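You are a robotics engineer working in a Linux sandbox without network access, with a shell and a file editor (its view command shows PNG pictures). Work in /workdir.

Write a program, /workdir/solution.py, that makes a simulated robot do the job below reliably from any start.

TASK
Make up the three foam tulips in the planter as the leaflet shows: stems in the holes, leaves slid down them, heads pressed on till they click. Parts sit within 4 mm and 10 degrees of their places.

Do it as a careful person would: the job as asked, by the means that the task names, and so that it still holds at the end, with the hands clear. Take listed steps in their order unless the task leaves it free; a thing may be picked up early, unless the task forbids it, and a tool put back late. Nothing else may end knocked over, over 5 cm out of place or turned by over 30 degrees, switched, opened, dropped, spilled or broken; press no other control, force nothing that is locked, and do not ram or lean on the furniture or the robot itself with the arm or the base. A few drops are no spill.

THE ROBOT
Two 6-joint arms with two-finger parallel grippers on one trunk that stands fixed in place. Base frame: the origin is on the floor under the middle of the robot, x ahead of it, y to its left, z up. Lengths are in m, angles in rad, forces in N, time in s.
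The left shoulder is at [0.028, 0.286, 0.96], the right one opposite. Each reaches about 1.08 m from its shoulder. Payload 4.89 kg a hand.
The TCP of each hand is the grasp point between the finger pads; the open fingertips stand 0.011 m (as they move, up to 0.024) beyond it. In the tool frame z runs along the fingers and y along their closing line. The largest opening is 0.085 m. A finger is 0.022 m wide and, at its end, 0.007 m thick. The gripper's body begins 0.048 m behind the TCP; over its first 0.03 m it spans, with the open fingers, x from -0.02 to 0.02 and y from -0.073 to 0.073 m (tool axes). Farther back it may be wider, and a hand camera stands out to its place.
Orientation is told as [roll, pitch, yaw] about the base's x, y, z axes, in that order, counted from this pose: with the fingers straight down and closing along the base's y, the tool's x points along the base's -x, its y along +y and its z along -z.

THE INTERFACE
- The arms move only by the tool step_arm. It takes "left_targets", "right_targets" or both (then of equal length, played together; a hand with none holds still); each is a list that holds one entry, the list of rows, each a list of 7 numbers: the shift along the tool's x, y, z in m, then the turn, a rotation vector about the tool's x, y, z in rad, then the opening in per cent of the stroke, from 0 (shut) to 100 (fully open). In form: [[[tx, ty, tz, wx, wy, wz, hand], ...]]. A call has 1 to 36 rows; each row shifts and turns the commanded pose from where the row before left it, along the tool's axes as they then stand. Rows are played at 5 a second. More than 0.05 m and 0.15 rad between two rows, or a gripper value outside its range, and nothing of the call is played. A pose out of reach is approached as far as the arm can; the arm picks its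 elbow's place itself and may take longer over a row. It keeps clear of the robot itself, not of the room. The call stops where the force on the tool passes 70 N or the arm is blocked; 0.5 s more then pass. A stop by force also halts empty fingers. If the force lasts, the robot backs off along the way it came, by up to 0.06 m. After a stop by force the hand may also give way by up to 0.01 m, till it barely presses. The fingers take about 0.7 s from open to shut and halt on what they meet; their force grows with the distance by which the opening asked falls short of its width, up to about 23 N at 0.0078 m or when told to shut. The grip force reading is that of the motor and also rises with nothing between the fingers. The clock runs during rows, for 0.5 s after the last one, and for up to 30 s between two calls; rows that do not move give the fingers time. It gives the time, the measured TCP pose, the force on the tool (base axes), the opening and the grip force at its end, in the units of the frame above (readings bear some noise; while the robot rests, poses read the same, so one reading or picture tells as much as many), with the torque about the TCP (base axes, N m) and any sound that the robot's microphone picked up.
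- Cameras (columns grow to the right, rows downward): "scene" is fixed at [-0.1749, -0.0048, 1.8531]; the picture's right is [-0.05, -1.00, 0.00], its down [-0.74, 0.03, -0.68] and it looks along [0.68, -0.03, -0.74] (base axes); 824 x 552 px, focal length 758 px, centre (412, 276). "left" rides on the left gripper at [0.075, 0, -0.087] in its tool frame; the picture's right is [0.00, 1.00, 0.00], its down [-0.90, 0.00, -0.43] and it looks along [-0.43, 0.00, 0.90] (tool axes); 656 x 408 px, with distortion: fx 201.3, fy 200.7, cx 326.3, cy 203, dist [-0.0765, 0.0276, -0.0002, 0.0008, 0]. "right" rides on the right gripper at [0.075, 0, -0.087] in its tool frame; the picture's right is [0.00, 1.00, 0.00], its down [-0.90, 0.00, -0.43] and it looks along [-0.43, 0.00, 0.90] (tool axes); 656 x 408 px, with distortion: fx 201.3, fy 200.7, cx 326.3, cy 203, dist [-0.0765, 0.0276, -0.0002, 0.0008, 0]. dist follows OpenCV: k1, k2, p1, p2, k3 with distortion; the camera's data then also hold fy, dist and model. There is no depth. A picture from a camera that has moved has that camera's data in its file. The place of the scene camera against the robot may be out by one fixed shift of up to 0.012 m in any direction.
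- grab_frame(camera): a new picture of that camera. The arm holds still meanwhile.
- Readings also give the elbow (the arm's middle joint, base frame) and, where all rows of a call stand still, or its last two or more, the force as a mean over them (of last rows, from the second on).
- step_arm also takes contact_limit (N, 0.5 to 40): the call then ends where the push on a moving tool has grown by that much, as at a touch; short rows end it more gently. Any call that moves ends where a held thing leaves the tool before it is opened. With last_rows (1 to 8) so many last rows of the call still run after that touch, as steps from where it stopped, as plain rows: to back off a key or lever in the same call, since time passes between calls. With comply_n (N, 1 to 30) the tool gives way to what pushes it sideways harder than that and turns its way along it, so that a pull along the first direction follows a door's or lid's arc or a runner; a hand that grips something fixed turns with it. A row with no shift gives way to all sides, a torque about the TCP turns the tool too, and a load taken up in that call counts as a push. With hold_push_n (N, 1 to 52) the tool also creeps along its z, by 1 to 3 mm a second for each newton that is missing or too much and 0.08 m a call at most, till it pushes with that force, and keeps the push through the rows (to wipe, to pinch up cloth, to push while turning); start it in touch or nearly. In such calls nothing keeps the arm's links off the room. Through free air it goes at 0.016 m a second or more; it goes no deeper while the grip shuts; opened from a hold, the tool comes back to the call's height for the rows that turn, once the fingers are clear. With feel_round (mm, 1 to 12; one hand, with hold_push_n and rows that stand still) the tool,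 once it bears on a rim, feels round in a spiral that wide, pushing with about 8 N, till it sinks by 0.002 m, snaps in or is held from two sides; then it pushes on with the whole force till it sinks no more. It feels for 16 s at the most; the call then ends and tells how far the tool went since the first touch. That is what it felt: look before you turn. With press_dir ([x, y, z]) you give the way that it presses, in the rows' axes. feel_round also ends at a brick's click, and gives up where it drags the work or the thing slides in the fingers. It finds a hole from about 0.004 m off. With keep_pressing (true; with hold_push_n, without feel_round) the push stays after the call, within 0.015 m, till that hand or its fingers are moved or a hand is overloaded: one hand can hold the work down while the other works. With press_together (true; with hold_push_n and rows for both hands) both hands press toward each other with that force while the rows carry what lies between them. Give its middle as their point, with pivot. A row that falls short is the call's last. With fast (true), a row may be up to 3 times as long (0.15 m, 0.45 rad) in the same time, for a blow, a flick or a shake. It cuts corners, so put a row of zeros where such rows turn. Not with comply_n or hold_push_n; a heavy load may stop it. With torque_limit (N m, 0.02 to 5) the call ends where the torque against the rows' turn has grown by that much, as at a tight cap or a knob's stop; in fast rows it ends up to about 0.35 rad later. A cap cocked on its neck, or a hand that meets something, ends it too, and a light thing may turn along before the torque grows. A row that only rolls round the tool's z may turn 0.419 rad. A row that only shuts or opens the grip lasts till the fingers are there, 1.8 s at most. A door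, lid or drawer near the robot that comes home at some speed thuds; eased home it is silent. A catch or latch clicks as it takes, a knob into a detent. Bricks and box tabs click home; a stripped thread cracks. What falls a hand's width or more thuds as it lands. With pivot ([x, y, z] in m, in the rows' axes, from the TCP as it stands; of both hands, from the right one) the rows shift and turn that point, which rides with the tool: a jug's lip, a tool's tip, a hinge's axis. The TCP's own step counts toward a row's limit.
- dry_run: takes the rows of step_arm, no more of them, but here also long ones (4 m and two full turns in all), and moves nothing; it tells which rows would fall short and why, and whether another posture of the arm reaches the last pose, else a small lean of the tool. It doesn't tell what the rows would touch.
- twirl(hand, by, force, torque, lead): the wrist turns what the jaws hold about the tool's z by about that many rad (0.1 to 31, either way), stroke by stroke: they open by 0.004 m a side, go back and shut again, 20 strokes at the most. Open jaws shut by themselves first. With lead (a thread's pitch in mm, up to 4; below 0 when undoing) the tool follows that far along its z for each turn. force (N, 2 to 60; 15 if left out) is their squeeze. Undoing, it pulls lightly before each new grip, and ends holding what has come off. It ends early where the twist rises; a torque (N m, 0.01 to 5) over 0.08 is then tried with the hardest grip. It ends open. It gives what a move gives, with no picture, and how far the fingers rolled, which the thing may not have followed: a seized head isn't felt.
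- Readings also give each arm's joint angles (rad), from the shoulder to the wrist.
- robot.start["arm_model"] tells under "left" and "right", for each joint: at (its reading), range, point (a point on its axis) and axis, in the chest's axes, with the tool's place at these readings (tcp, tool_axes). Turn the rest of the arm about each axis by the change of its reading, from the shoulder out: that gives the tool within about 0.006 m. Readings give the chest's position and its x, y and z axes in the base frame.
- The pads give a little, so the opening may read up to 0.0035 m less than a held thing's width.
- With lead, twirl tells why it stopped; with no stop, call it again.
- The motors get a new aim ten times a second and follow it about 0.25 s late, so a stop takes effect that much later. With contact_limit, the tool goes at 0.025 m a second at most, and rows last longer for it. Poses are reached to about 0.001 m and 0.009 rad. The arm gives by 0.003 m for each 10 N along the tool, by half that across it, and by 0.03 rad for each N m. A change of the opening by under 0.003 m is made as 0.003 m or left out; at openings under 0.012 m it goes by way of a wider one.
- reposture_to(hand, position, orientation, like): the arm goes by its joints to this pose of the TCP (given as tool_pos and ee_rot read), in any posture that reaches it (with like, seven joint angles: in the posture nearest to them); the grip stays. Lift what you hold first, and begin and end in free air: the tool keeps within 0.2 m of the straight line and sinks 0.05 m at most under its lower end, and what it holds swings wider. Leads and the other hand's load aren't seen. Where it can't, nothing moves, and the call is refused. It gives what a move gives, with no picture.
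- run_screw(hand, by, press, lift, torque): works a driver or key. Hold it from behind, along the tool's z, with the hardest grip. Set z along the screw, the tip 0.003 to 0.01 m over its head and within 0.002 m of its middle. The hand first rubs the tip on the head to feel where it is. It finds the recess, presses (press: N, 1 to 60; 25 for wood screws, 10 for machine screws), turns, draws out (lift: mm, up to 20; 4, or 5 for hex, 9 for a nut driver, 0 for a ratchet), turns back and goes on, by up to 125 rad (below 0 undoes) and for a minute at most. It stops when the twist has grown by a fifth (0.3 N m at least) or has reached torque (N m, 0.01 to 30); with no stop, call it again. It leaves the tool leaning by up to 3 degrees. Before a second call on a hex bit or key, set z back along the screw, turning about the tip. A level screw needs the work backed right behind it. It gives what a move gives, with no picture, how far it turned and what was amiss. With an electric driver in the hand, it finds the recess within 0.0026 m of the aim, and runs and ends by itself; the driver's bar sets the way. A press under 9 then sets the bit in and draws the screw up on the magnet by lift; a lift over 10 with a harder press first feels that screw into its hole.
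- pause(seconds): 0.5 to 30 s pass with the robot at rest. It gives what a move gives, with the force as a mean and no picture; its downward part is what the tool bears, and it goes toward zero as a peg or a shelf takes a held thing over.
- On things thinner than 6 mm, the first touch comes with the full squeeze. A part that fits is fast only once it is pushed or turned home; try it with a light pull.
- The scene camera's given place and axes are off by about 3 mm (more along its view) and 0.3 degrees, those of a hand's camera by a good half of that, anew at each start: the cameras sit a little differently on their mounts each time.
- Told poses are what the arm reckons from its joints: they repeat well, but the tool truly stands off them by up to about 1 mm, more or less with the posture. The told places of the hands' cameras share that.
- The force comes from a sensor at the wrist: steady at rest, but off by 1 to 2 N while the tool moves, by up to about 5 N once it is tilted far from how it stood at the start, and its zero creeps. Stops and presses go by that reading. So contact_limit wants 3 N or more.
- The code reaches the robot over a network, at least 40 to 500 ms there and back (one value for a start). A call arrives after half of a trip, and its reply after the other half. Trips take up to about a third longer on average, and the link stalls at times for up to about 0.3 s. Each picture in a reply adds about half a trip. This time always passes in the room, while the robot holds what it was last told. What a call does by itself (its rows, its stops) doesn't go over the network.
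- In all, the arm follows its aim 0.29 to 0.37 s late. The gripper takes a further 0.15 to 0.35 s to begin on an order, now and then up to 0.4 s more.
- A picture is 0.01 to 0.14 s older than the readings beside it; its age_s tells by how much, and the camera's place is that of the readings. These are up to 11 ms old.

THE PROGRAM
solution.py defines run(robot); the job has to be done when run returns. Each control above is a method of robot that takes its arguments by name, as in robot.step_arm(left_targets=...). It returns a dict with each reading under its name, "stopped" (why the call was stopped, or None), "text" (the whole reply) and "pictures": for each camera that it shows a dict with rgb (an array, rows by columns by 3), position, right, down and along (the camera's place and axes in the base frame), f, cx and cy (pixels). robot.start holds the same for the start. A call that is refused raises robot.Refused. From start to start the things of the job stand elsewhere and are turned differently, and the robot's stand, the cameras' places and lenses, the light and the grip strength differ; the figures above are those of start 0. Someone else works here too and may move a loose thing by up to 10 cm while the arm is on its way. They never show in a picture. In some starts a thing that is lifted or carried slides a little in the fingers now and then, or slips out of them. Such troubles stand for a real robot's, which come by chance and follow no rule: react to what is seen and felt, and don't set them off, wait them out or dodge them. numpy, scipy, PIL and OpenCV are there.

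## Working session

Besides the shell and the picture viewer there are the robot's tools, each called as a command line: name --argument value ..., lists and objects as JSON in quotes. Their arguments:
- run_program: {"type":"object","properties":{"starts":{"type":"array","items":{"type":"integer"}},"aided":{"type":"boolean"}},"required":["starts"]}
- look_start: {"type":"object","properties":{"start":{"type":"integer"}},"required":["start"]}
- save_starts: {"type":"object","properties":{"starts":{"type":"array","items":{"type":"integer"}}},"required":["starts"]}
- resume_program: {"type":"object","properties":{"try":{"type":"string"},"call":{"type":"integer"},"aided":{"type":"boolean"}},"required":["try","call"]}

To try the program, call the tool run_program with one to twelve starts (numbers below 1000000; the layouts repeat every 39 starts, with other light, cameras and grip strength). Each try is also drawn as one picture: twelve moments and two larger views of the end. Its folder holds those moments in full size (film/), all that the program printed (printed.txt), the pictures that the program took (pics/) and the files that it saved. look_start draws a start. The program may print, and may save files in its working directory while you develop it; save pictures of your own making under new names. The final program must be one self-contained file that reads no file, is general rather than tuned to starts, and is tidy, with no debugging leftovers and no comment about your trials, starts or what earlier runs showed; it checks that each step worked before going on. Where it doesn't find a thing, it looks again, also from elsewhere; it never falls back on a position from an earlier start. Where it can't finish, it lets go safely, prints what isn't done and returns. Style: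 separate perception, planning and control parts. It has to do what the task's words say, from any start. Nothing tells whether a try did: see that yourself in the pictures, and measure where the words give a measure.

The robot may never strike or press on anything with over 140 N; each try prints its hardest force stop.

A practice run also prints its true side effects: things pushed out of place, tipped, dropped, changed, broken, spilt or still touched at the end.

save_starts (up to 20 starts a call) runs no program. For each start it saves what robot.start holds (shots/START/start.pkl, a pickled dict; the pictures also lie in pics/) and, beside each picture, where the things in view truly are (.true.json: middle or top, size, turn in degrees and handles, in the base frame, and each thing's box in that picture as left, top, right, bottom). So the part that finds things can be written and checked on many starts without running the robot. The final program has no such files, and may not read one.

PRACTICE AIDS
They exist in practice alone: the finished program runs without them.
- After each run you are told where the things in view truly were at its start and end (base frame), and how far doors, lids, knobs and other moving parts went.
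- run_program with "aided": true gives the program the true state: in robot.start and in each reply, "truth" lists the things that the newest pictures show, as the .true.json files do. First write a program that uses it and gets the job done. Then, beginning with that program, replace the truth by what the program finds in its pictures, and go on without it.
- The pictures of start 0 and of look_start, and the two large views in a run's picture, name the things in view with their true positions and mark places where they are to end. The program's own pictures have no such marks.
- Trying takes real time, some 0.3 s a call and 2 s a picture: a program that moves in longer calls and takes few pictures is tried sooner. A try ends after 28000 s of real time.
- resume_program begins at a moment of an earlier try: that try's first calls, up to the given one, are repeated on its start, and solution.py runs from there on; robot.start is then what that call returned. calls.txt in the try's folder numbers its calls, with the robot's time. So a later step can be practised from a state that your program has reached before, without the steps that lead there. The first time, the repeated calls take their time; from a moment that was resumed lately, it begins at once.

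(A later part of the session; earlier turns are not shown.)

```bash
cd /workdir; cat src/6_job.py
```

```text
# =============================================================================
# The job
# =============================================================================

CRAMPED = 9                 # the cost of a plan from which on it is better to make room first
PATIENCE = 14               # how many actions in a row may bring no progress
LEAF_TOLERANCE = 5.5 * DEG  # errors beyond these two are corrected
HEAD_TOLERANCE = 2.1 * MM
PRESSES = (26, 33, 40)      # N


class Job:
    def __init__(self, robot):
        self.robot = robot
        self.arms = [Arm(robot, side) for side in ('left', 'right')]
        self.scene = Camera()
        self.bench = self.arm = self.planner = None
        self.pending = None     # the step whose part is thought to be in the planter but was not seen there
        self.presses = {}       # for each head that is set on but has not clicked: the forces left to try
        self.trued = False      # whether the tulips have been set right since a part was last added
        self.doubted = False    # whether the planter has been looked for anew since then
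        self.idle = 0           # how many actions there have been since then
        self.scans = 0

    # --- Getting about ---------------------------------------------------------------------------

    def use(self, arm):
        """Makes `arm` the working one and parks the other."""
        other, = (each for each in self.arms if each is not arm)
        self.arm, self.planner = other, Planner(other, arm, self.bench)
        self.park()
        self.arm, self.planner = arm, Planner(arm, other, self.bench)

    def park(self):
        """Takes the working arm as far out of the way as it can go."""
        model = self.arm.model
        with contextlib.suppress(Setback):
            self.travel(model.tools(model.parked[None])[0], model.parked)

    def travel(self, goal, joints=None):
        legs = self.planner.route(goal, joints)
        if legs is None and self.bench.surveyed and self.look_at_planter([(0, 0.35, -1)], distance=0.39):
            legs = self.planner.route(goal, joints)
        if legs is None:
            raise Setback('there is no free way')
        self.arm.follow(legs)

    def set_fingers(self, opening):
        """Sets the empty fingers, first drawing them back from anything that they would meet."""
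        arm = self.arm
        if opening != arm.opening:
            tool = self.planner.finger_room(opening)
            if norm(origin(tool) - origin(arm.tool)) > 1 * MM:
                log('  ROOM', norm(origin(tool) - origin(arm.tool)) / MM) #DEBUG
                arm.move(tool)
            arm.grip(opening)
            if arm.gap > opening + 4 * MM:
                arm.release(STROKE)
                raise Setback('something came between the fingers')

    def look(self):
        """A view from the working hand, whose load is checked in it."""
        arm, picture = self.arm, self.arm.take_picture()
        if arm.load is None:
            return arm.view(picture)
        self.track(arm.view(picture))
        return arm.view(picture, arm.held)

    def look_at(self, target, distance, toward, facing=None):
        """A list with one view of the target, or with none if the hand cannot get there."""
        for goal in self.planner.viewpoints(target, distance, toward, facing):
            legs = self.planner.route(goal)
            if legs:
                self.arm.follow(legs)
                return [self.look()]
        return []

    def look_at_planter(self, directions, height=0, distance=0.21):
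        planter = self.bench.planter.place
        return [view for toward in directions
                for view in self.look_at(origin(hole_pose(planter, 1)) + height * Z, distance, planter[:3, :3] @ toward)]

    # --- Finding things --------------------------------------------------------------------------

    def find_bench(self):
        """Finds the planter, the table and the leaflet, raising the hands for new pictures if need be."""
        pictures = self.robot.start['pictures']
        for _ in range(4):
            views = [View(pictures['scene'], self.scene)] + [arm.view(pictures[arm.side]) for arm in self.arms]
            planter, score = find_planter(views, (0.6, 0), 1.0)
            if score > 0.45:
                break
            for arm in self.arms:
                arm.move(pose([-0.03, 0.08 if arm.side == 'left' else -0.08, 0.06]) @ arm.tool)
            pictures = {name: self.robot.grab_frame(camera=name)['pictures'][name] for name in pictures}
        else:
            raise Setback('the planter is not to be seen')
        learn_cast(views, origin(planter), 0.2)
        table, _ = find_table(views, planter)
        if planter[:3, 1] @ table[:3, 1] < 0:
            planter = planter @ spin(np.pi)
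        self.bench = Bench(table, find_leaflet(views, table), planter)
        log('bench', score, self.bench.planter, self.bench.leaflet) #DEBUG
        middle = origin(planter) + 0.1 * table[:3, 0]
        self.use(min(self.arms, key=lambda arm: norm(arm.model.points[0] - middle)))

    def scan(self):
        """Views all along the table, each time from another side."""
        table, slant = self.bench.table.place, (0, 0.35, -0.35)[self.scans % 3]
        self.scans += 1
        return [view for along in (0.33, 0.155, -0.02, -0.195, -0.37)
                for view in self.look_at(origin(table @ pose([along + slant / 10, -0.05, 0])), 0.39,
                                         table[:3, :3] @ (slant, 0.35, -1), heading(table) + np.pi / 2)]

    def locate_planter(self, views):
        """Finds the planter anew if it is not where it was, and measures it. Returns close views of it."""
        bench = self.bench
        planter, quality = fit_planter(views, bench.planter.place, bench.fitted.values())
        if quality < 0.5:
            planter, _ = find_planter(views, origin(bench.planter.place), 0.3, [bench.leaflet])
            if planter[:3, 0] @ bench.planter.place[:3, 0] < 0:
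                planter = planter @ spin(np.pi)
            bench.move_planter(planter)
            planter, quality = fit_planter(views, planter, bench.fitted.values())
        log('planter q', quality) #DEBUG
        if quality < 0.35:
            raise Setback('the planter is not to be seen')
        bench.move_planter(planter)
        close = self.look_at_planter([(0.45, 0, -1), (0, 0.8, -1), (0, 0.2, -1), (-0.45, 0, -1)])
        if not self.arm.calibrated:
            learn_cast(views + close, origin(planter), 0.2)
            marks = hole_marks(views + close, planter, [bench.leaflet, *bench.fitted.values()])
            if len(marks) < 6:
                raise Setback('the holes are not to be seen')
            bench.move_planter(calibrate(views + close, planter, marks))
            self.arm.calibrated = True
            log('planter', len(close), len(marks), origin(self.arm.camera.seat) / MM, turn_of(self.arm.camera.seat) / DEG) #DEBUG
        else:
            self.check_planter(close)
        log('planter', bench.planter) #DEBUG
        return close

    def check_planter(self, views):
        """Makes sure that the planter is where it was, and follows it if it has been nudged."""
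        bench = self.bench
        if all(presence(view, bench.planter, []) is None for view in views):
            return
        planter, quality = fit_planter(views, bench.planter.place, bench.fitted.values())
        change = inv(bench.planter.place) @ planter
        log('  planter', quality, origin(change) / MM, heading(change) / DEG) #DEBUG
        if quality < 0.62 and not self.doubted:
            self.doubted = True
            raise Setback('the planter may have been moved')
        if quality > 0.55 and (norm(origin(change)) > 1.5 * MM or abs(heading(change)) > 1.2 * DEG):
            bench.move_planter(planter)

    def face_planter(self, views):
        """Settles which side of the planter is its front, by the print on it."""
        bench = self.bench
        for toward in (None, (0, -0.9, -1), (0.5, 1, -1), (-0.5, 1, -1)):
            views = views + self.look_at_planter([toward] if toward else [])
            for turn in (0, np.pi):
                side = bench.planter.place @ spin(turn)
                printed = print_on_side(views, side, [bench.leaflet])
                if printed is not None:
                    log('print', turn, printed) #DEBUG
                    bench.move_planter(side if printed > 0.02 else side @ spin(np.pi))
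                    return
        raise Setback("the planter's sides are not to be seen")

    def survey(self):
        """Finds where everything is."""
        arm, bench = self.arm, self.bench
        if arm.load is None:
            self.set_fingers(STROKE)
        views = self.scan()
        if not bench.surveyed:
            bench.leaflet.place = find_leaflet(views, bench.table.place)
        close = self.locate_planter(views)
        if not bench.surveyed:
            self.face_planter(views + close)
        if self.pending and arm.load is None:
            self.confirm(close)
        self.check_holes(close)
        views += close
        bench.holders, bench.loose = [], []
        bench.holders = find_holders(views, bench.table.place, bench.things())
        for name in ('yellow', 'pink', 'white', 'leaf', 'stem'):
            count = len(bench.wanted(name)) - bool(arm.load and arm.load.name == name)
            bench.loose += find_parts(name, views, bench.things(), bench.table, bench.on_table, count)
        bench.surveyed = True
        log('stock', *bench.holders, *bench.loose) #DEBUG

    def measure(self, views, step):
        """Measures the part of a step in the planter. Returns it, or None if it does not show there."""
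        bench, (name, hole) = self.bench, step
        known, place = bench.fitted.get(step), bench.seat(*step)
        if known:
            place = rise(origin(place)[2] - origin(known.place)[2]) @ known.place
        part, others = Thing(name, PARTS[name], place), bench.things([known])
        part.place, quality = fit_planted(views, part, hole_pose(bench.planter.place, hole), others)
        shares = [share for view in views for share in [presence(view, part, others)] if share is not None]
        log('  measure', step, quality, np.array(shares), part, 'off', bench.error(part, hole)[0] / MM, bench.error(part, hole)[1] / DEG) #DEBUG
        return part if quality > 0.35 and np.mean(shares or [1]) > 0.5 else None

    def check_holes(self, views):
        """Strikes off any tulip of which nothing shows in its hole any more."""
        for hole in range(3):
            steps = [step for step in self.bench.fitted if step[1] == hole]
            if len(views) > 2 and not any(self.measure(views, step) for step in reversed(steps)):
                for step in steps:
                    del self.bench.fitted[step]
                    self.presses.pop(step, None)

    def confirm(self, views):
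        """Counts the pending step as done if its part shows in its place."""
        part = self.measure(views, self.pending)
        if part:
            self.bench.fitted[self.pending], self.pending = part, None
            self.trued = self.doubted = False
        return part is not None

    # --- Picking up and setting down -------------------------------------------------------------

    def pick(self, grasp):
        arm, bench, part = self.arm, self.bench, grasp.part
        log('PICK', part, grasp.cost, 'slant', tilt(grasp.load.place @ DOWN) / DEG, 'w', grasp.width / MM) #DEBUG
        self.set_fingers(opening_for(grasp.width))
        self.travel(grasp.standoff)
        view, others, former = self.look(), bench.things([part]), part.place
        part.place, quality = fit_loose(view, part, others)
        share = presence(view, part, others)
        log('  refit', quality, share, part) #DEBUG
        if quality < 0.35 or (share is not None and share < 0.2):
            raise Setback(f'the {part.name} part is no longer where it was')
        tool = part.place @ inv(former) @ grasp.tool
        arm.move(tool @ rise(-STANDOFF))
        if arm.feel(tool, 5, 5 * MM) and norm(origin(arm.tool) - origin(tool)) > 3 * MM:
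            bench.misses.append(tool)
            arm.move(tool @ rise(-STANDOFF))
            raise Setback(f'something is in the way of the {part.name} part')
        arm.line_up(tool)
        arm.grip(squeeze_for(part.name, grasp.width), gently=part.name != 'stem')
        if not arm.hold():
            bench.misses.append(tool)
            arm.release(opening_for(grasp.width))
            raise Setback(f'the fingers missed the {part.name} part')
        arm.load = Grasp(0, part, arm.tool, grasp.width).load
        # As they close, the fingers draw the part to their middle.
        arm.load.place[1, 3] = arm.load.expected[1, 3] = (inv(tool) @ part.place)[1, 3]
        bench.loose.remove(part)
        arm.feel(rise(30 * MM) @ tool, 8, 3 * MM)
        arm.move(rise(75 * MM) @ tool)
        self.look()

    def track(self, view):
        """Measures how the load sits in the fingers. It may have slid down at any time since the last look."""
        arm, load = self.arm, self.arm.load
        former_down = arm.tool[:3, :3] @ load.down
        expected = Thing(load.name, load.shape, arm.tool @ load.expected)
        place, quality = fit_held(view, expected, arm.gap, [-Z, former_down][:1 + (former_down[2] > -0.94)])
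        log_held(self, view, Thing(load.name, load.shape, place), quality, None) #DEBUG
        load.place, load.down, load.sure = inv(arm.tool) @ place, -arm.tool[2, :3], quality > (0.18 if load.name == 'stem' else 0.33)
        # A stem's foot is easily taken for a hole or a shadow, so errors in its lean are not let add up.
        if load.name != 'stem':
            load.expected = load.place
        if not arm.hold():
            arm.load = None
            raise Setback(f'the {load.name} part is not in the hand')

    def set_down(self):
        """Puts the load on a free part of the table, if possible where it can be taken up well."""
        arm, load, planner = self.arm, self.arm.load, self.planner
        ways = planner.resting_places(load)
        ways[:8] = sorted(ways[:8], key=lambda way: max(planner.plan(Thing(load.name, load.shape, way[1]))[0], CRAMPED))
        for tool, _ in ways:
            legs = planner.route(rise(50 * MM) @ tool)
            if legs:
                arm.follow(legs)
                if not arm.feel(rise(8 * MM) @ tool, step=4 * MM):
                    arm.feel(rise(-8 * MM) @ tool, step=1.5 * MM)
                log('SET DOWN', arm.held, origin(arm.tool)[2] - origin(tool)[2]) #DEBUG
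                self.bench.loose.append(arm.held)
                self.pending = None
                arm.release(load.release)
                if load.name == 'leaf':
                    arm.retake(load)
                return
        raise Setback(f'there is nowhere to put the {load.name} part')

    def make_room(self, parts, limit):
        """Carries one of these cramped parts to a free place, or else a part near them. Returns whether it did."""
        def distance(part):
            return min(norm(part.middle - cramped.middle) for cramped in parts)

        near = sorted((part for part in self.bench.loose if part not in parts and distance(part) < 0.12), key=distance)
        for group in (parts, *([part] for part in near)):
            grasps = [grasp for part in group if part.name != 'stem' or is_lying(part.place)
                      for grasp in self.planner.grasps(part) + self.planner.holds(part) if grasp.cost < limit]
            for grasp in sorted(grasps, key=lambda grasp: grasp.cost)[:8]:
                if self.planner.can_come_to(grasp):
                    self.pick(grasp)
                    self.set_down()
                    return True
        return False

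    # --- Fitting ---------------------------------------------------------------------------------

    def find_socket(self, views, hole):
        """Measures where the load is to enter. Returns that pose, and whether the socket itself was seen."""
        bench, name = self.bench, self.arm.load.name
        if tilt(self.arm.tool @ DOWN) < 35 * DEG:
            self.check_planter(views[-1:])
        mouth = hole_pose(bench.planter.place, hole)
        if name == 'stem':
            spots = [spot for view in views for spot in [find_hole(view, mouth, bench.fitted.values())] if spot is not None]
            log('  hole', *[(spot - origin(mouth)) / MM for spot in spots]) #DEBUG
            return at(spots[-1] + 2 * MM * Z, mouth) if spots else mouth, bool(spots)
        stem = bench.fitted['stem', hole]
        place, quality = fit_planted(views, stem, mouth, bench.things([stem]))
        stem.place = place if quality > 0.25 else stem.place
        log('  stem', quality, stem) #DEBUG
        return bench.socket(name, hole)[0], quality > 0.25

    def gauge(self, socket):
        """Learns how far a held stem has slid, by drawing it up and setting its foot on the soil beside the hole."""
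        arm, load = self.arm, self.arm.load
        foot = at(origin(socket) - 10 * MM * self.bench.table.place[:3, 1], arm.held.place)
        tool = foot @ inv(load.place)
        arm.feel(rise(35 * MM + max(origin(tool)[2] - origin(arm.tool)[2], 0)) @ arm.tool, 15, 4 * MM)
        arm.feel(at([*origin(tool)[:2], origin(arm.tool)[2]], tool), 6, 4 * MM)
        if arm.feel(rise(-8 * MM) @ tool, step=3 * MM):
            log('  GAUGE', (origin(arm.tool) - origin(tool)) / MM) #DEBUG
            load.place = load.expected = load.expected @ rise(origin(tool)[2] - origin(arm.tool)[2])

    def enter(self, hole, turn):
        """Lines the load up over its socket and feels it in. Returns whether it went in."""
        arm, load = self.arm, self.arm.load
        socket, depth = self.bench.socket(load.name, hole)

        def over(height):
            return socket @ rise(height) @ spin(turn) @ inv(load.place)

        def reached():
            return (origin(socket) - origin(arm.held.place))[2]

        self.travel(over(HOVER + 35 * MM))
        high = self.look()
        socket, _ = self.find_socket([high], hole)
        for attempt, aside in enumerate(np.array([0, 0, 2.5, -2.5, 0, 5, -5]) * MM):
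            arm.feel(over(HOVER), 6, 5 * MM)
            low = self.look()
            if not load.sure:
                return False
            socket, seen = self.find_socket([high, low], hole)
            sight = origin(arm.held.place) - origin(low.place)
            socket = pose(aside * sight * (1, 1, 0) / norm(sight[:2])) @ socket
            if not arm.feel(over(6 * MM), step=4 * MM):
                arm.line_up(over(6 * MM), origin(load.place))
                arm.feel(over(-11 * MM))
            log('  ENTER', aside / MM, reached() / MM) #DEBUG
            if reached() > 7 * MM:
                if load.name == 'stem':
                    arm.feel(over(-depth + 6 * MM), 6, 4 * MM)
                else:
                    socket = at(origin(self.bench.seat('stem', hole) @ rise(STEM_LENGTH)), socket)
                # A leaf slides home by itself. A stem has to meet the hole's floor, and a head the stem's tip.
                borne = arm.feel(over(-depth - 9 * MM * (load.name != 'leaf')), 4, 1.5 * MM)
                log('  HOME', reached() / MM, borne) #DEBUG
                passed = load.name in HEADS and reached() > depth + 2.5 * MM
                if reached() > max(0.6 * depth * (load.name != 'stem'), 8 * MM) and (borne or load.name == 'leaf') and not passed:
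                    return True
            elif load.name == 'stem' and attempt % 4 == 0:
                self.gauge(socket)
            elif reached() < -3 * MM:
                # An early touch means that the load has slid down in the fingers.
                load.place = load.expected = load.expected @ rise(reached())
            arm.feel(rise((HOVER + reached()).clip(5 * MM)) @ arm.tool, 15, 4 * MM)
            if not seen and load.name != 'stem':
                break
        return False

    def fit_load(self):
        """Brings the load to its place, or sets it down to be taken afresh."""
        arm, load, clicks = self.arm, self.arm.load, self.arm.clicks
        _, hole, turn = self.planner.placing(load)
        if hole is not None and load.sure:
            self.pending = (load.name, hole)
            try:
                entered = self.enter(hole, turn)
            except Setback:
                # A part that slips from the fingers as it enters is left where it is.
                foot = origin(inv(self.bench.socket(*self.pending)[0]) @ arm.tool @ load.place)
                entered = arm.squeeze < 1 and foot[2] < 0 and norm(foot[:2]) < 10 * MM
                if not entered:
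                    raise
            if entered:
                if load.name in HEADS and arm.clicks == clicks:
                    self.presses[self.pending] = list(PRESSES)
                arm.release(load.release)
                if not self.confirm([self.look()]):
                    arm.retake(load)
                    raise Setback(f'the {load.name} part does not show in its place')
                return
            load.failures += 1
            if load.name == 'stem' and load.failures < 3:
                raise Setback('the stem did not go in')
        self.set_down()
        self.survey()

    def fetch(self, name):
        """Picks up a part of this kind, or makes it easier to pick up."""
        parts = [part for part in self.bench.loose if part.name == name]
        if not parts:
            raise Setback(f'no {name} part is to be seen')
        cost, grasp = min(map(self.planner.plan, parts), key=first)
        if cost < CRAMPED + 2 * self.idle or not self.make_room(parts, cost - 3):
            if np.isfinite(cost):
                self.pick(grasp)
                return
            self.use(self.planner.other)
        self.survey()

    # --- Finishing -------------------------------------------------------------------------------

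    def inspect(self):
        """Measures the parts in the planter from above."""
        bench = self.bench
        views = self.look_at_planter([(0, 0.45, -1), (0.35, 0, -1), (-0.35, 0, -1)], 0.08, 0.2)
        self.check_planter(views)
        for step in list(bench.fitted):
            part = self.measure(views, step)
            if part:
                bench.fitted[step] = part
            elif step[0] != 'stem':
                del bench.fitted[step]
                self.pending = step
                raise Setback(f'the {step[0]} part no longer shows in its place')

    def turn_leaf(self, step):
        """Turns a leaf on its stem toward the way it should stand, by closing the fingers round one blade."""
        arm, leaf = self.arm, self.bench.fitted[step]
        wrong = self.bench.error(leaf, step[1])[1]
        tool = self.planner.pinch(leaf, -np.sign(wrong) * min(abs(wrong) + PINCH_PLAY, 22 * DEG))
        log('PINCH', step, None if tool is None else tilt(tool @ DOWN) / DEG) #DEBUG
        if tool is not None:
            self.set_fingers(PINCH_OPENING)
            self.travel(tool @ rise(-50 * MM))
            if not arm.feel(tool, step=4 * MM):
                arm.line_up(tool)
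                arm.grip(PINCH_GAP)
            arm.release(PINCH_OPENING)

    def press(self, step, force=None):
        """Sets the shut fingertips on a head, draws it over the middle of its hole and, if asked, presses it on."""
        arm, bench, head, clicks = self.arm, self.bench, self.bench.fitted[step], self.arm.clicks
        tool = self.planner.thumb(head)
        if tool is None:
            raise Setback(f'the {head.name} head cannot be reached')
        self.set_fingers(0)
        self.travel(rise(50 * MM) @ tool)
        view = self.look()
        self.check_planter([view])
        head.place = (self.measure([view], step) or head).place
        top, proper = [origin(place @ rise(HEAD_HEIGHT)) for place in (head.place, bench.seat(*step))]
        tool = at(top + fingertip(0) * Z, tool)
        arm.feel(rise(8 * MM) @ tool, step=4 * MM)
        arm.line_up(at([*top[:2], origin(arm.tool)[2]], tool))
        if arm.feel(rise(-6 * MM) @ tool, step=1 * MM):
            log('  TOUCH', (origin(arm.tool) - origin(tool)) / MM, 'drag', (proper - top) / MM) #DEBUG
            # Tipped as far as it goes, a stem has its foot at the far side of the hole. Drawn a little
            # past the middle from there, it comes to rest against that side, nearly upright.
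            inward, level = (proper - top)[:2] / norm((proper - top)[:2]), origin(arm.tool)[2] - 1 * MM
            for offset in [1 * MM] if force else [-HEAD_SWAYS[step[1]], 1.7 * MM]:
                arm.feel(at([*(proper[:2] + offset * inward), level], tool), 12, 1 * MM)
            if force:
                arm.feel(rise(-30 * MM) @ arm.tool, force, 1 * MM)
                log('  PRESS', force, (origin(arm.tool) - origin(tool)) / MM, arm.clicks - clicks) #DEBUG
        if force:
            self.presses[step].remove(force)
        if arm.clicks > clicks:
            self.presses.pop(step, None)
        arm.feel(rise(12 * MM) @ arm.tool, 40, 2 * MM)
        arm.move(rise(35 * MM) @ arm.tool)

    def true_up(self):
        """Turns the leaves till they stand as the leaflet shows, and sets upright any tulip that leans."""
        for ease in np.linspace(0, 1, 9):
            self.inspect()
            errors = {step: self.bench.error(part, step[1]) for step, part in self.bench.fitted.items()}
            turned = [step for step, (_, turn) in errors.items() if step[0] == 'leaf' and abs(turn) > LEAF_TOLERANCE]
            leaning = [step for step, (shift, _) in errors.items()
                       if step[0] in HEADS and shift > HEAD_TOLERANCE + ease * MM]
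            if ease == 1 or not turned + leaning:
                break
            for step in turned:
                self.turn_leaf(step)
            for step in leaning:
                self.press(step)
        self.trued = True

    # --- The whole -------------------------------------------------------------------------------

    def advance(self):
        """Does what is due next. Returns False once nothing is."""
        due = [name for name, hole in STEPS if (name, hole) not in self.bench.fitted]
        unpressed = [step for step in self.bench.fitted if self.presses.get(step)]
        if self.arm.load:
            self.fit_load()
        elif unpressed:
            self.press(unpressed[0], self.presses[unpressed[0]][0])
        elif not self.trued and set(due) in (set(HEADS), set()):
            self.true_up()
        elif due:
            self.fetch(due[0])
        else:
            return False
        return True

    def recover(self):
        """Backs off, and takes stock of the load and the bench."""
        arm = self.arm
        arm.feel(rise(65 * MM) @ arm.tool if arm.load else arm.tool @ rise(-40 * MM), 15, 5 * MM)
        if arm.load:
            self.look()
        self.survey()

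    def work(self):
        self.find_bench()
        in_doubt, most = True, 0
        while self.idle < PATIENCE:
            try:
                if in_doubt:
                    self.recover()
                in_doubt = False
                if not self.advance():
                    return
            except Setback as setback:
                print(f'Setback: {setback}')
                log('SETBACK', setback) #DEBUG
                in_doubt = True
            self.idle = 0 if len(self.bench.fitted) > most else self.idle + 1
            most = max(most, len(self.bench.fitted))
        raise Setback('no more progress is being made')

    def let_go(self):
        """Puts down what is still in the hand: on a free place if there is one, else on whatever is below."""
        arm = self.arm
        if arm.load:
            try:
                self.set_down()
            except Setback:
                arm.feel(rise(TABLE_TOP - arm.held.cloud[:, 2].min()) @ arm.tool, step=4 * MM)
                arm.release(STROKE)

    def withdraw(self):
        arm = self.arm
        if arm:
            self.let_go()
            self.set_fingers(STROKE)
            self.park()

    def shortcomings(self):
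        """What is not as the task asks."""
        for step in STEPS:
            part = self.bench and self.bench.fitted.get(step)
            label = f'the {step[0]}{" head" * (step[0] in HEADS)} of tulip {step[1] + 1}'
            if not part:
                yield f'{label} is not fitted'
                continue
            shift, turn = self.bench.error(part, step[1])
            if shift > 4 * MM:
                yield f'{label} is {shift / MM:.1f} mm from its place'
            if step[0] == 'leaf' and abs(turn) > 10 * DEG:
                yield f'{label} is turned by {abs(turn) / DEG:.0f} degrees'
            if step in self.presses:
                yield f'{label} did not click'

    def run(self):
        for stage in (self.work, self.withdraw):
            try:
                stage()
            except Setback as setback:
                print(f'Stopping: {setback}')
                log('STOP', setback) #DEBUG
            log_end(self) #DEBUG
        missing = list(self.shortcomings())
        print(f'Not done: {"; ".join(missing)}.' if missing else 'The three tulips are made up.')


def run(robot):
    Job(robot).run()
```

```bash
cd /workdir; cat src/3_perception.py | head -330
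```

```text
# =============================================================================
# Perception
# =============================================================================

def band(value, low, high, soft):
    return ramp(value, low - soft, low) * ramp(value, high + soft, high)


# How well a pixel fits each colour, from 0 to 1. `red` and `blue` are the logarithms of R/G and B/G
# less those of the table top, and `light` is the brightness over that of the table top.
COLOURS = {
    'table': lambda red, blue, light: ramp(red - blue, 0.1, 0.04) * ramp(blue, -0.15, -0.08) * ramp(light, 0.35, 0.5),
    'soil': lambda red, blue, light: band(red, -0.14, 0.04, 0.07) * band(blue, -0.8, -0.48, 0.15),
    'green': lambda red, blue, light: ramp(red, -0.1, -0.2) * ramp(blue, -0.15, -0.35),
    'wood': lambda red, blue, light: band(red, 0.22, 0.55, 0.07) * band(blue, -0.6, -0.22, 0.07),
    'pink': lambda red, blue, light: ramp(red, 0.12, 0.2) * ramp(blue + 0.2 * red, -0.15, -0.08),
    'yellow': lambda red, blue, light: ramp(red, 0.02, 0.15) * ramp(blue, -0.6, -0.9),
    'white': lambda red, blue, light: (band(red, 0.04, 0.15, 0.06) * band(blue, -0.32, -0.1, 0.06)
                                       * ramp(light, 0.2, 0.35)),
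    'pale': lambda red, blue, light: (band(red, -0.07, 0.08, 0.06) * band(blue, -0.4, -0.14, 0.08)
                                      * ramp(light, 0.25, 0.5)),
}
LIGHT_COLOURS = ('table', 'white', 'pale')
CROSS = cv2.getStructuringElement(cv2.MORPH_CROSS, (3, 3))


class Camera:
    """What is learnt of one camera: how it truly sits on its mount, and its colour cast."""

    def __init__(self):
        self.seat = np.eye(4)
        self.cast = np.array([-0.05, 0.05])


class View:
    """One picture, freed of lens distortion. `own` lists what rides with the camera: the hand and its load."""

    def __init__(self, picture, camera, own=()):
        self.camera, self.own = camera, own
        self.told = told_pose(picture)
        self.focal = np.array([picture['f'], picture.get('fy', picture['f'])])
        self.centre = np.array([picture['cx'], picture['cy']])
        self.rgb = np.asarray(picture['rgb'], np.float32)
        self.size = self.rgb.shape[1::-1]
        self.inside = np.ones(self.rgb.shape[:2], np.float32)
        if picture.get('dist') is not None:
            lens = np.array([[self.focal[0], 0, self.centre[0]], [0, self.focal[1], self.centre[1]], [0, 0, 1]])
            maps = cv2.initUndistortRectifyMap(lens, np.asarray(picture['dist'], float), None, lens, self.size,
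                                               cv2.CV_32FC1)
            self.rgb = cv2.remap(self.rgb, *maps, cv2.INTER_CUBIC).clip(0, 255)
            self.inside = cv2.remap(self.inside, *maps, cv2.INTER_NEAREST)
        smooth = cv2.GaussianBlur(self.rgb, (0, 0), 0.6) + 6
        self.chroma = np.log(smooth[..., ::2] / smooth[..., 1:2])
        self.light = smooth.max(-1) / np.percentile(smooth[..., 1], 75)
        self.glare = ramp(smooth[..., 1], 238, 254)
        self.colour_maps = {}

    @property
    def place(self):
        return self.told @ self.camera.seat

    def project(self, points):
        """The pixels of points in the base frame; those behind the camera land far outside."""
        place = self.place
        local = (points - origin(place)) @ place[:3, :3]
        return local[..., :2] / np.maximum(local[..., 2:], 3 * MM) * self.focal + self.centre

    def rays(self, pixels):
        flat = (pixels - self.centre) / self.focal
        return np.concatenate([flat, np.ones_like(flat[..., :1])], -1) @ self.place[:3, :3].T

    def colour(self, name):
        key = (name, *self.camera.cast)
        if key not in self.colour_maps:
            red, blue = np.moveaxis(self.chroma - self.camera.cast.astype(np.float32), -1, 0)
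            fits = COLOURS[name](red, blue, self.light)
            if name in LIGHT_COLOURS:
                fits += (0.5 - fits) * self.glare
            if name == 'green':
                # A thin stem that is blurred into the table behind it shows only a tinge.
                tinge = ramp(red, -0.04, -0.09) * ramp(blue, -0.03, -0.08)
                fits = np.maximum(fits, tinge * ramp(cv2.blur(blue, (7, 7)), -0.2, -0.12))
            self.colour_maps[key] = fits * self.inside
        return self.colour_maps[key]

    def cover(self, things):
        """1 where these things show in the picture, with a small margin."""
        mask = np.zeros(self.size[::-1], np.uint8)
        for thing in things:
            for corners in thing.shape.corners:
                points = apply(thing.place, corners)
                if ((points - origin(self.place)) @ axis(self.place)).max() > 25 * MM:
                    pixels = self.project(points).clip(-2e4, 2e4).round().astype(np.int32)
                    cv2.fillConvexPoly(mask, cv2.convexHull(pixels), 1)
        return cv2.dilate(mask, np.ones((3, 3))).astype(np.float32)

    def clear(self):
        """1 where the picture shows the room and not the own hand."""
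        return self.inside * (1 - self.cover(self.own))

    def hides(self, points, things):
        """Which of the points lie behind the own hand or one of the things."""
        eye = origin(self.place)
        rays = points - eye
        hidden = np.zeros(len(points), bool)
        for thing in [*things, *self.own]:
            nearest = np.clip(rays @ (thing.middle - eye) / (rays * rays).sum(1), 0, 1)[:, None] * rays + eye
            if len(points) and norm(nearest - thing.middle).min() < thing.shape.radius:
                local = inv(thing.place)
                hits = thing.shape.hits(apply(local, eye[None])[0], rays @ local[:3, :3].T)
                hidden |= ((hits > 0) & (hits < 0.995)).any(1)
        return hidden


def told_pose(picture):
    place = pose(picture['position'])
    place[:3, :3] = np.column_stack([picture['right'], picture['down'], picture['along']])
    return place


def sample(image, pixels):
    """The image's values at a 2-D array of pixels; 0 outside."""
    return cv2.remap(image, pixels.clip(-1e4, 1e4).astype(np.float32), None, cv2.INTER_LINEAR)


# --- Large things, found on maps of a level plane ------------------------------------------------

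class Grid:
    """A level grid of points about a pose, onto which pictures are laid."""

    def __init__(self, place, reach, cell):
        self.place, self.cell = place, cell
        self.half = round(reach / cell)
        steps = np.arange(-self.half, self.half + 1) * cell
        self.points = apply(place, np.stack([*np.meshgrid(steps, steps), np.zeros((len(steps),) * 2)], -1))

    def votes(self, views, colour, ignore=()):
        """For each view and cell: 1 if it has the colour, -1 if not, 0 if it is not seen."""
        votes = []
        for view in views:
            seen = view.clear * (1 - view.cover(ignore))
            votes.append(sample((2 * view.colour(colour) - 1) * seen, view.project(self.points)))
        return np.array(votes)

    def best_rectangle(self, evidence, size, border, turns):
        """The pose of the rectangle with most evidence in it and least around it, and its score."""
        inner, outer = [tuple(2 * round((side / 2 + more) / self.cell) + 1 for side in size) for more in (0, border)]
        best = (-np.inf, None)
        for turn in turns:
            matrix = cv2.getRotationMatrix2D((self.half, self.half), turn / DEG, 1)
            turned = cv2.warpAffine(evidence, matrix, evidence.shape)
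            within, total = [cv2.boxFilter(turned, -1, k, normalize=False, borderType=cv2.BORDER_CONSTANT)
                             for k in (inner, outer)]
            _, score, _, cell = cv2.minMaxLoc((2 * within - total) / np.prod(outer))
            if score > best[0]:
                best = (score, self.place @ spin(turn) @ pose([*(np.array(cell) - self.half) * self.cell, 0]))
        return best[1], best[0]


def find_planter(views, near, reach, ignore=()):
    """The planter's pose but for a half turn, from its soil, or None."""
    grid = Grid(pose([*near[:2], TABLE_TOP + SOIL_HEIGHT]), reach, 3 * MM)
    votes = grid.votes(views, 'soil', ignore)
    evidence = (votes.sum(0) / np.maximum(np.abs(votes).sum(0), min(len(views), 2)) + 0.6).astype(np.float32)
    place, score = grid.best_rectangle(evidence, (0.155, 0.065), 12 * MM, np.arange(0, 180, 3) * DEG)
    return (rise(-SOIL_HEIGHT) @ place, score)


def learn_cast(views, middle, reach):
    """Takes each camera's colour cast from the table top, the bluest wide surface about `middle`."""
    grid = Grid(pose([*middle[:2], TABLE_TOP]), reach, 4 * MM)
    for camera in {view.camera for view in views}:
        found = []
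        for view in (view for view in views if view.camera is camera):
            pixels = view.project(grid.points)
            usable = sample(view.clear * band(view.light, 0.6, 3, 0.01) * (1 - view.glare), pixels) > 0.99
            found.append(sample(cv2.blur(view.chroma, (3, 3)), pixels)[usable])
        found = np.vstack(found)
        if len(found) > 1500:
            blueness = found[:, 1] - found[:, 0]
            camera.cast = np.median(found[(blueness > np.percentile(blueness, 65)) & (found[:, 1] > -0.1)], axis=0)


def find_table(views, planter):
    """The pose of the table top, with y toward the wall behind it."""
    grid = Grid(pose([*origin(planter)[:2], TABLE_TOP]), 0.9, 6 * MM)
    votes = grid.votes(views, 'table')
    evidence = np.where(votes > 0, votes, 0.4 * votes).sum(0).clip(-0.5, 1)
    place, score = grid.best_rectangle(evidence, TABLE_SIZE, 50 * MM, np.arange(0, 180, 1) * DEG)
    return (place if place[:3, 1] @ origin(place) > 0 else place @ spin(np.pi)), score


def find_leaflet(views, table):
    """The leaflet's pose: it stands along the wall, where its panel best covers the table."""
    across, up = np.meshgrid(np.arange(-0.24, 0.241, 0.008), np.arange(-0.024, 0.12, 0.008))
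    panel = (np.abs(across) < 0.21) & (up > 0)
    probes = np.stack([across, np.where(up > 0, up / 2, up), np.maximum(up, 0) * 0.866], -1).reshape(-1, 3)
    shifts = np.array([(x, y, 0) for x in np.arange(-0.26, 0.26, 0.005) for y in np.arange(-0.06, 0.07, 0.005)])
    score = 0
    for view in views:
        seen = sample((view.colour('table') - 0.5) * view.clear, view.project(apply(table @ pose(shifts), probes)))
        score = score + seen @ np.where(panel.ravel(), -1, 1)
    return table @ pose(shifts[np.argmax(score)])


def find_holders(views, table, ignore):
    """The stem rack and the boards."""
    holders = []
    rack, board = ('rack', RACK, (0.168, 0.056), RACK_HEIGHT), ('board', BOARD, (0.168, 0.07), 10 * MM)
    for name, shape, size, height in (rack, board, board):
        grid = Grid(table @ rise(height), 0.52, 3 * MM)
        votes = grid.votes(views, 'wood', [*ignore, *holders])
        evidence = (votes.sum(0) / np.maximum(np.abs(votes).sum(0), 1) + 0.3).astype(np.float32)
        place, score = grid.best_rectangle(evidence, size, 6 * MM, np.arange(0, 180, 2) * DEG)
        holders.append(Thing(name, shape, rise(-height) @ place))
    return holders


# --- Exact poses, from outlines ------------------------------------------------------------------

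def outline(view, shape, place, others):
    """Points on the shape's visible colour borders, their outward normals in the picture and their colours."""
    points, normals, pieces = [], [], []
    for piece, corners in enumerate(shape.corners):
        corners = apply(place, corners)
        pixels = view.project(corners).clip(-2e3, 2e3)
        ring = cv2.convexHull(pixels.astype(np.float32), returnPoints=False).ravel()
        ring = np.append(ring, ring[0])
        sides = np.diff(pixels[ring], axis=0)
        lengths = np.append(0, np.cumsum(norm(sides)))
        marks = np.arange(0.7, lengths[-1], 1.5 + lengths[-1] / 150)
        side = sides[np.searchsorted(lengths, marks) - 1]
        points.append(np.column_stack([np.interp(marks, lengths, corners[ring, k]) for k in range(3)]))
        normals.append(side[:, ::-1] * (1, -1) / norm(side)[:, None])
        pieces.append(np.full(len(marks), piece))
    points, normals, pieces = map(np.concatenate, (points, normals, pieces))
    pixels, local, colours = view.project(points), inv(place), shape.colours[pieces]
    eye = apply(local, origin(view.place)[None])[0]
    keep = ((pixels > 4) & (pixels < np.subtract(view.size, 5))).all(1)
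    for offset in (-0.3, 0.8):
        hits = shape.hits(eye, view.rays(pixels + offset * normals) @ local[:3, :3].T)
        same = np.isfinite(hits.min(1)) & (shape.colours[hits.argmin(1)] == colours)
        keep &= same if offset < 0 else ~same
    keep[keep] = ~view.hides(points[keep], others)
    return points[keep], normals[keep], colours[keep]


def find_edges(view, pixels, normals, colours, reach):
    """For each outline point, how far along its normal the picture's edge lies, and how sure that is."""
    steps = np.arange(-2 * reach - 6, 2 * reach + 7) / 2
    lines = pixels[:, None] + steps[:, None] * normals[:, None]
    rgb = sample(view.rgb, lines)
    own = np.zeros(lines.shape[:2], np.float32)
    for colour in set(colours):
        own[colours == colour] = sample(view.colour(colour), lines[colours == colour])

    def shifted(values, by):
        return values[:, 6 + by:values.shape[1] - 6 + by]

    before, slope, after = [norm(shifted(rgb, k + 1) - shifted(rgb, k - 1)) for k in (-1, 0, 1)]
    within = np.maximum(shifted(own, -2), np.maximum(shifted(own, -3), shifted(own, -4)))
    beyond = (shifted(own, 3) + shifted(own, 5)) / 2
    contrast = slope / (shifted(rgb, 0).mean(-1) + 30)
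    sure = contrast / (contrast + 0.06) * (0.15 + 0.85 * within) * (1 - 0.75 * beyond)
    sure *= (slope >= before) & (slope > after)
    best = np.arange(len(pixels)), np.argmax(sure / (1 + (steps[6:-6] / reach) ** 2), axis=1)
    bend = np.maximum(2 * slope - before - after, 1e-6)[best]
    return steps[6:-6][best[1]] + np.clip((after - before)[best] / (4 * bend), -0.3, 0.3), sure[best]


def fit(shape, place, views, freedom, frame=None, others=(), reach=6):
    """Moves a pose till the shape's outline lies on the pictures' edges.

    `freedom` holds how far it may plausibly shift along and turn about the axes of `frame`, and `reach`
    how many pixels it may be out. Returns the pose and the share of its outline that was found.
    """
    frame = pose(origin(place)) if frame is None else frame
    freedom, change = np.asarray(freedom, float), np.zeros(6)
    for slack in (reach, reach * 0.7, max(reach / 3, 3), 3, 2, 2):
        now = frame @ pose(change[:3], change[3:]) @ inv(frame) @ place
        matrix, vector = np.eye(6), -change / freedom
        found, total = 0, 0
        for view in views:
            points, normals, colours = outline(view, shape, now, others)
            if len(points) < 6:
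                continue
            pixels = view.project(points)
            miss, sure = find_edges(view, pixels, normals, colours, int(np.ceil(slack)))
            moves = [np.broadcast_to(a, points.shape) for a in frame[:3, :3].T]
            moves += [np.cross(a, points - origin(frame)) for a in frame[:3, :3].T]
            slopes = np.column_stack([((view.project(points + 1e-5 * move) - pixels) * normals).sum(1) * 1e5
                                      for move in moves]) * freedom
            blur = np.hypot(0.5, 0.4 * MM * view.focal[0] / norm(points - origin(view.place)))
            weight = sure ** 2 / (1 + (miss / (blur * slack / 2)) ** 2) / blur ** 2 * min(0.6, 40 / len(points))
            # An outline that is too wide or too narrow all round says nothing of the pose.
            evenly = weight / (weight.sum() + 4)
            matrix += (slopes.T * weight) @ (slopes - evenly @ slopes)
            vector += (slopes.T * weight) @ (miss - evenly @ miss)
            found += (ramp(sure, 0.1, 0.35) * ramp(np.abs(miss) / blur, 2.5, 1.5)).sum()
            total += len(points)
        change += np.linalg.solve(matrix, vector) * freedom
    return frame @ pose(change[:3], change[3:]) @ inv(frame) @ place, found / (total + 8)


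# --- The planter ---------------------------------------------------------------------------------

def hole_pose(planter, hole):
    """The mouth of a hole, counted from 0 to 2."""
    return planter @ pose([(hole - 1) * HOLE_SPACING, 0, SOIL_HEIGHT])


def find_hole(view, mouth, others):
    """The middle of the dark spot of an empty hole near the pose `mouth`, or None."""
    grid = Grid(mouth @ rise(-2 * MM), 12 * MM, 0.3 * MM)
    pixels = view.project(grid.points)
    if sample(view.clear, pixels).min() < 0.5 or view.hides(origin(mouth @ rise(4 * MM))[None], others)[0]:
        return None
    green = sample(view.rgb[..., 1], pixels)
    dark = 1 - green / max(np.median(green), 1)
    smooth = cv2.GaussianBlur(dark, (0, 0), 5)
    _, depth, _, cell = cv2.minMaxLoc(smooth)
    spot = grid.points[cell[::-1]]
    for _ in range(3):
        weight = ramp(dark, 0.4 * depth, 0.8 * depth) * (norm(grid.points - spot) < 5.5 * MM)
        spot = np.tensordot(weight, grid.points, 2) / weight.sum() if weight.any() else spot
    radius = np.sqrt(weight.sum() / np.pi) * grid.cell
    return spot if depth > 0.3 and 2 * MM < radius < 5 * MM and norm(spot - origin(mouth)) < 9 * MM else None
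```

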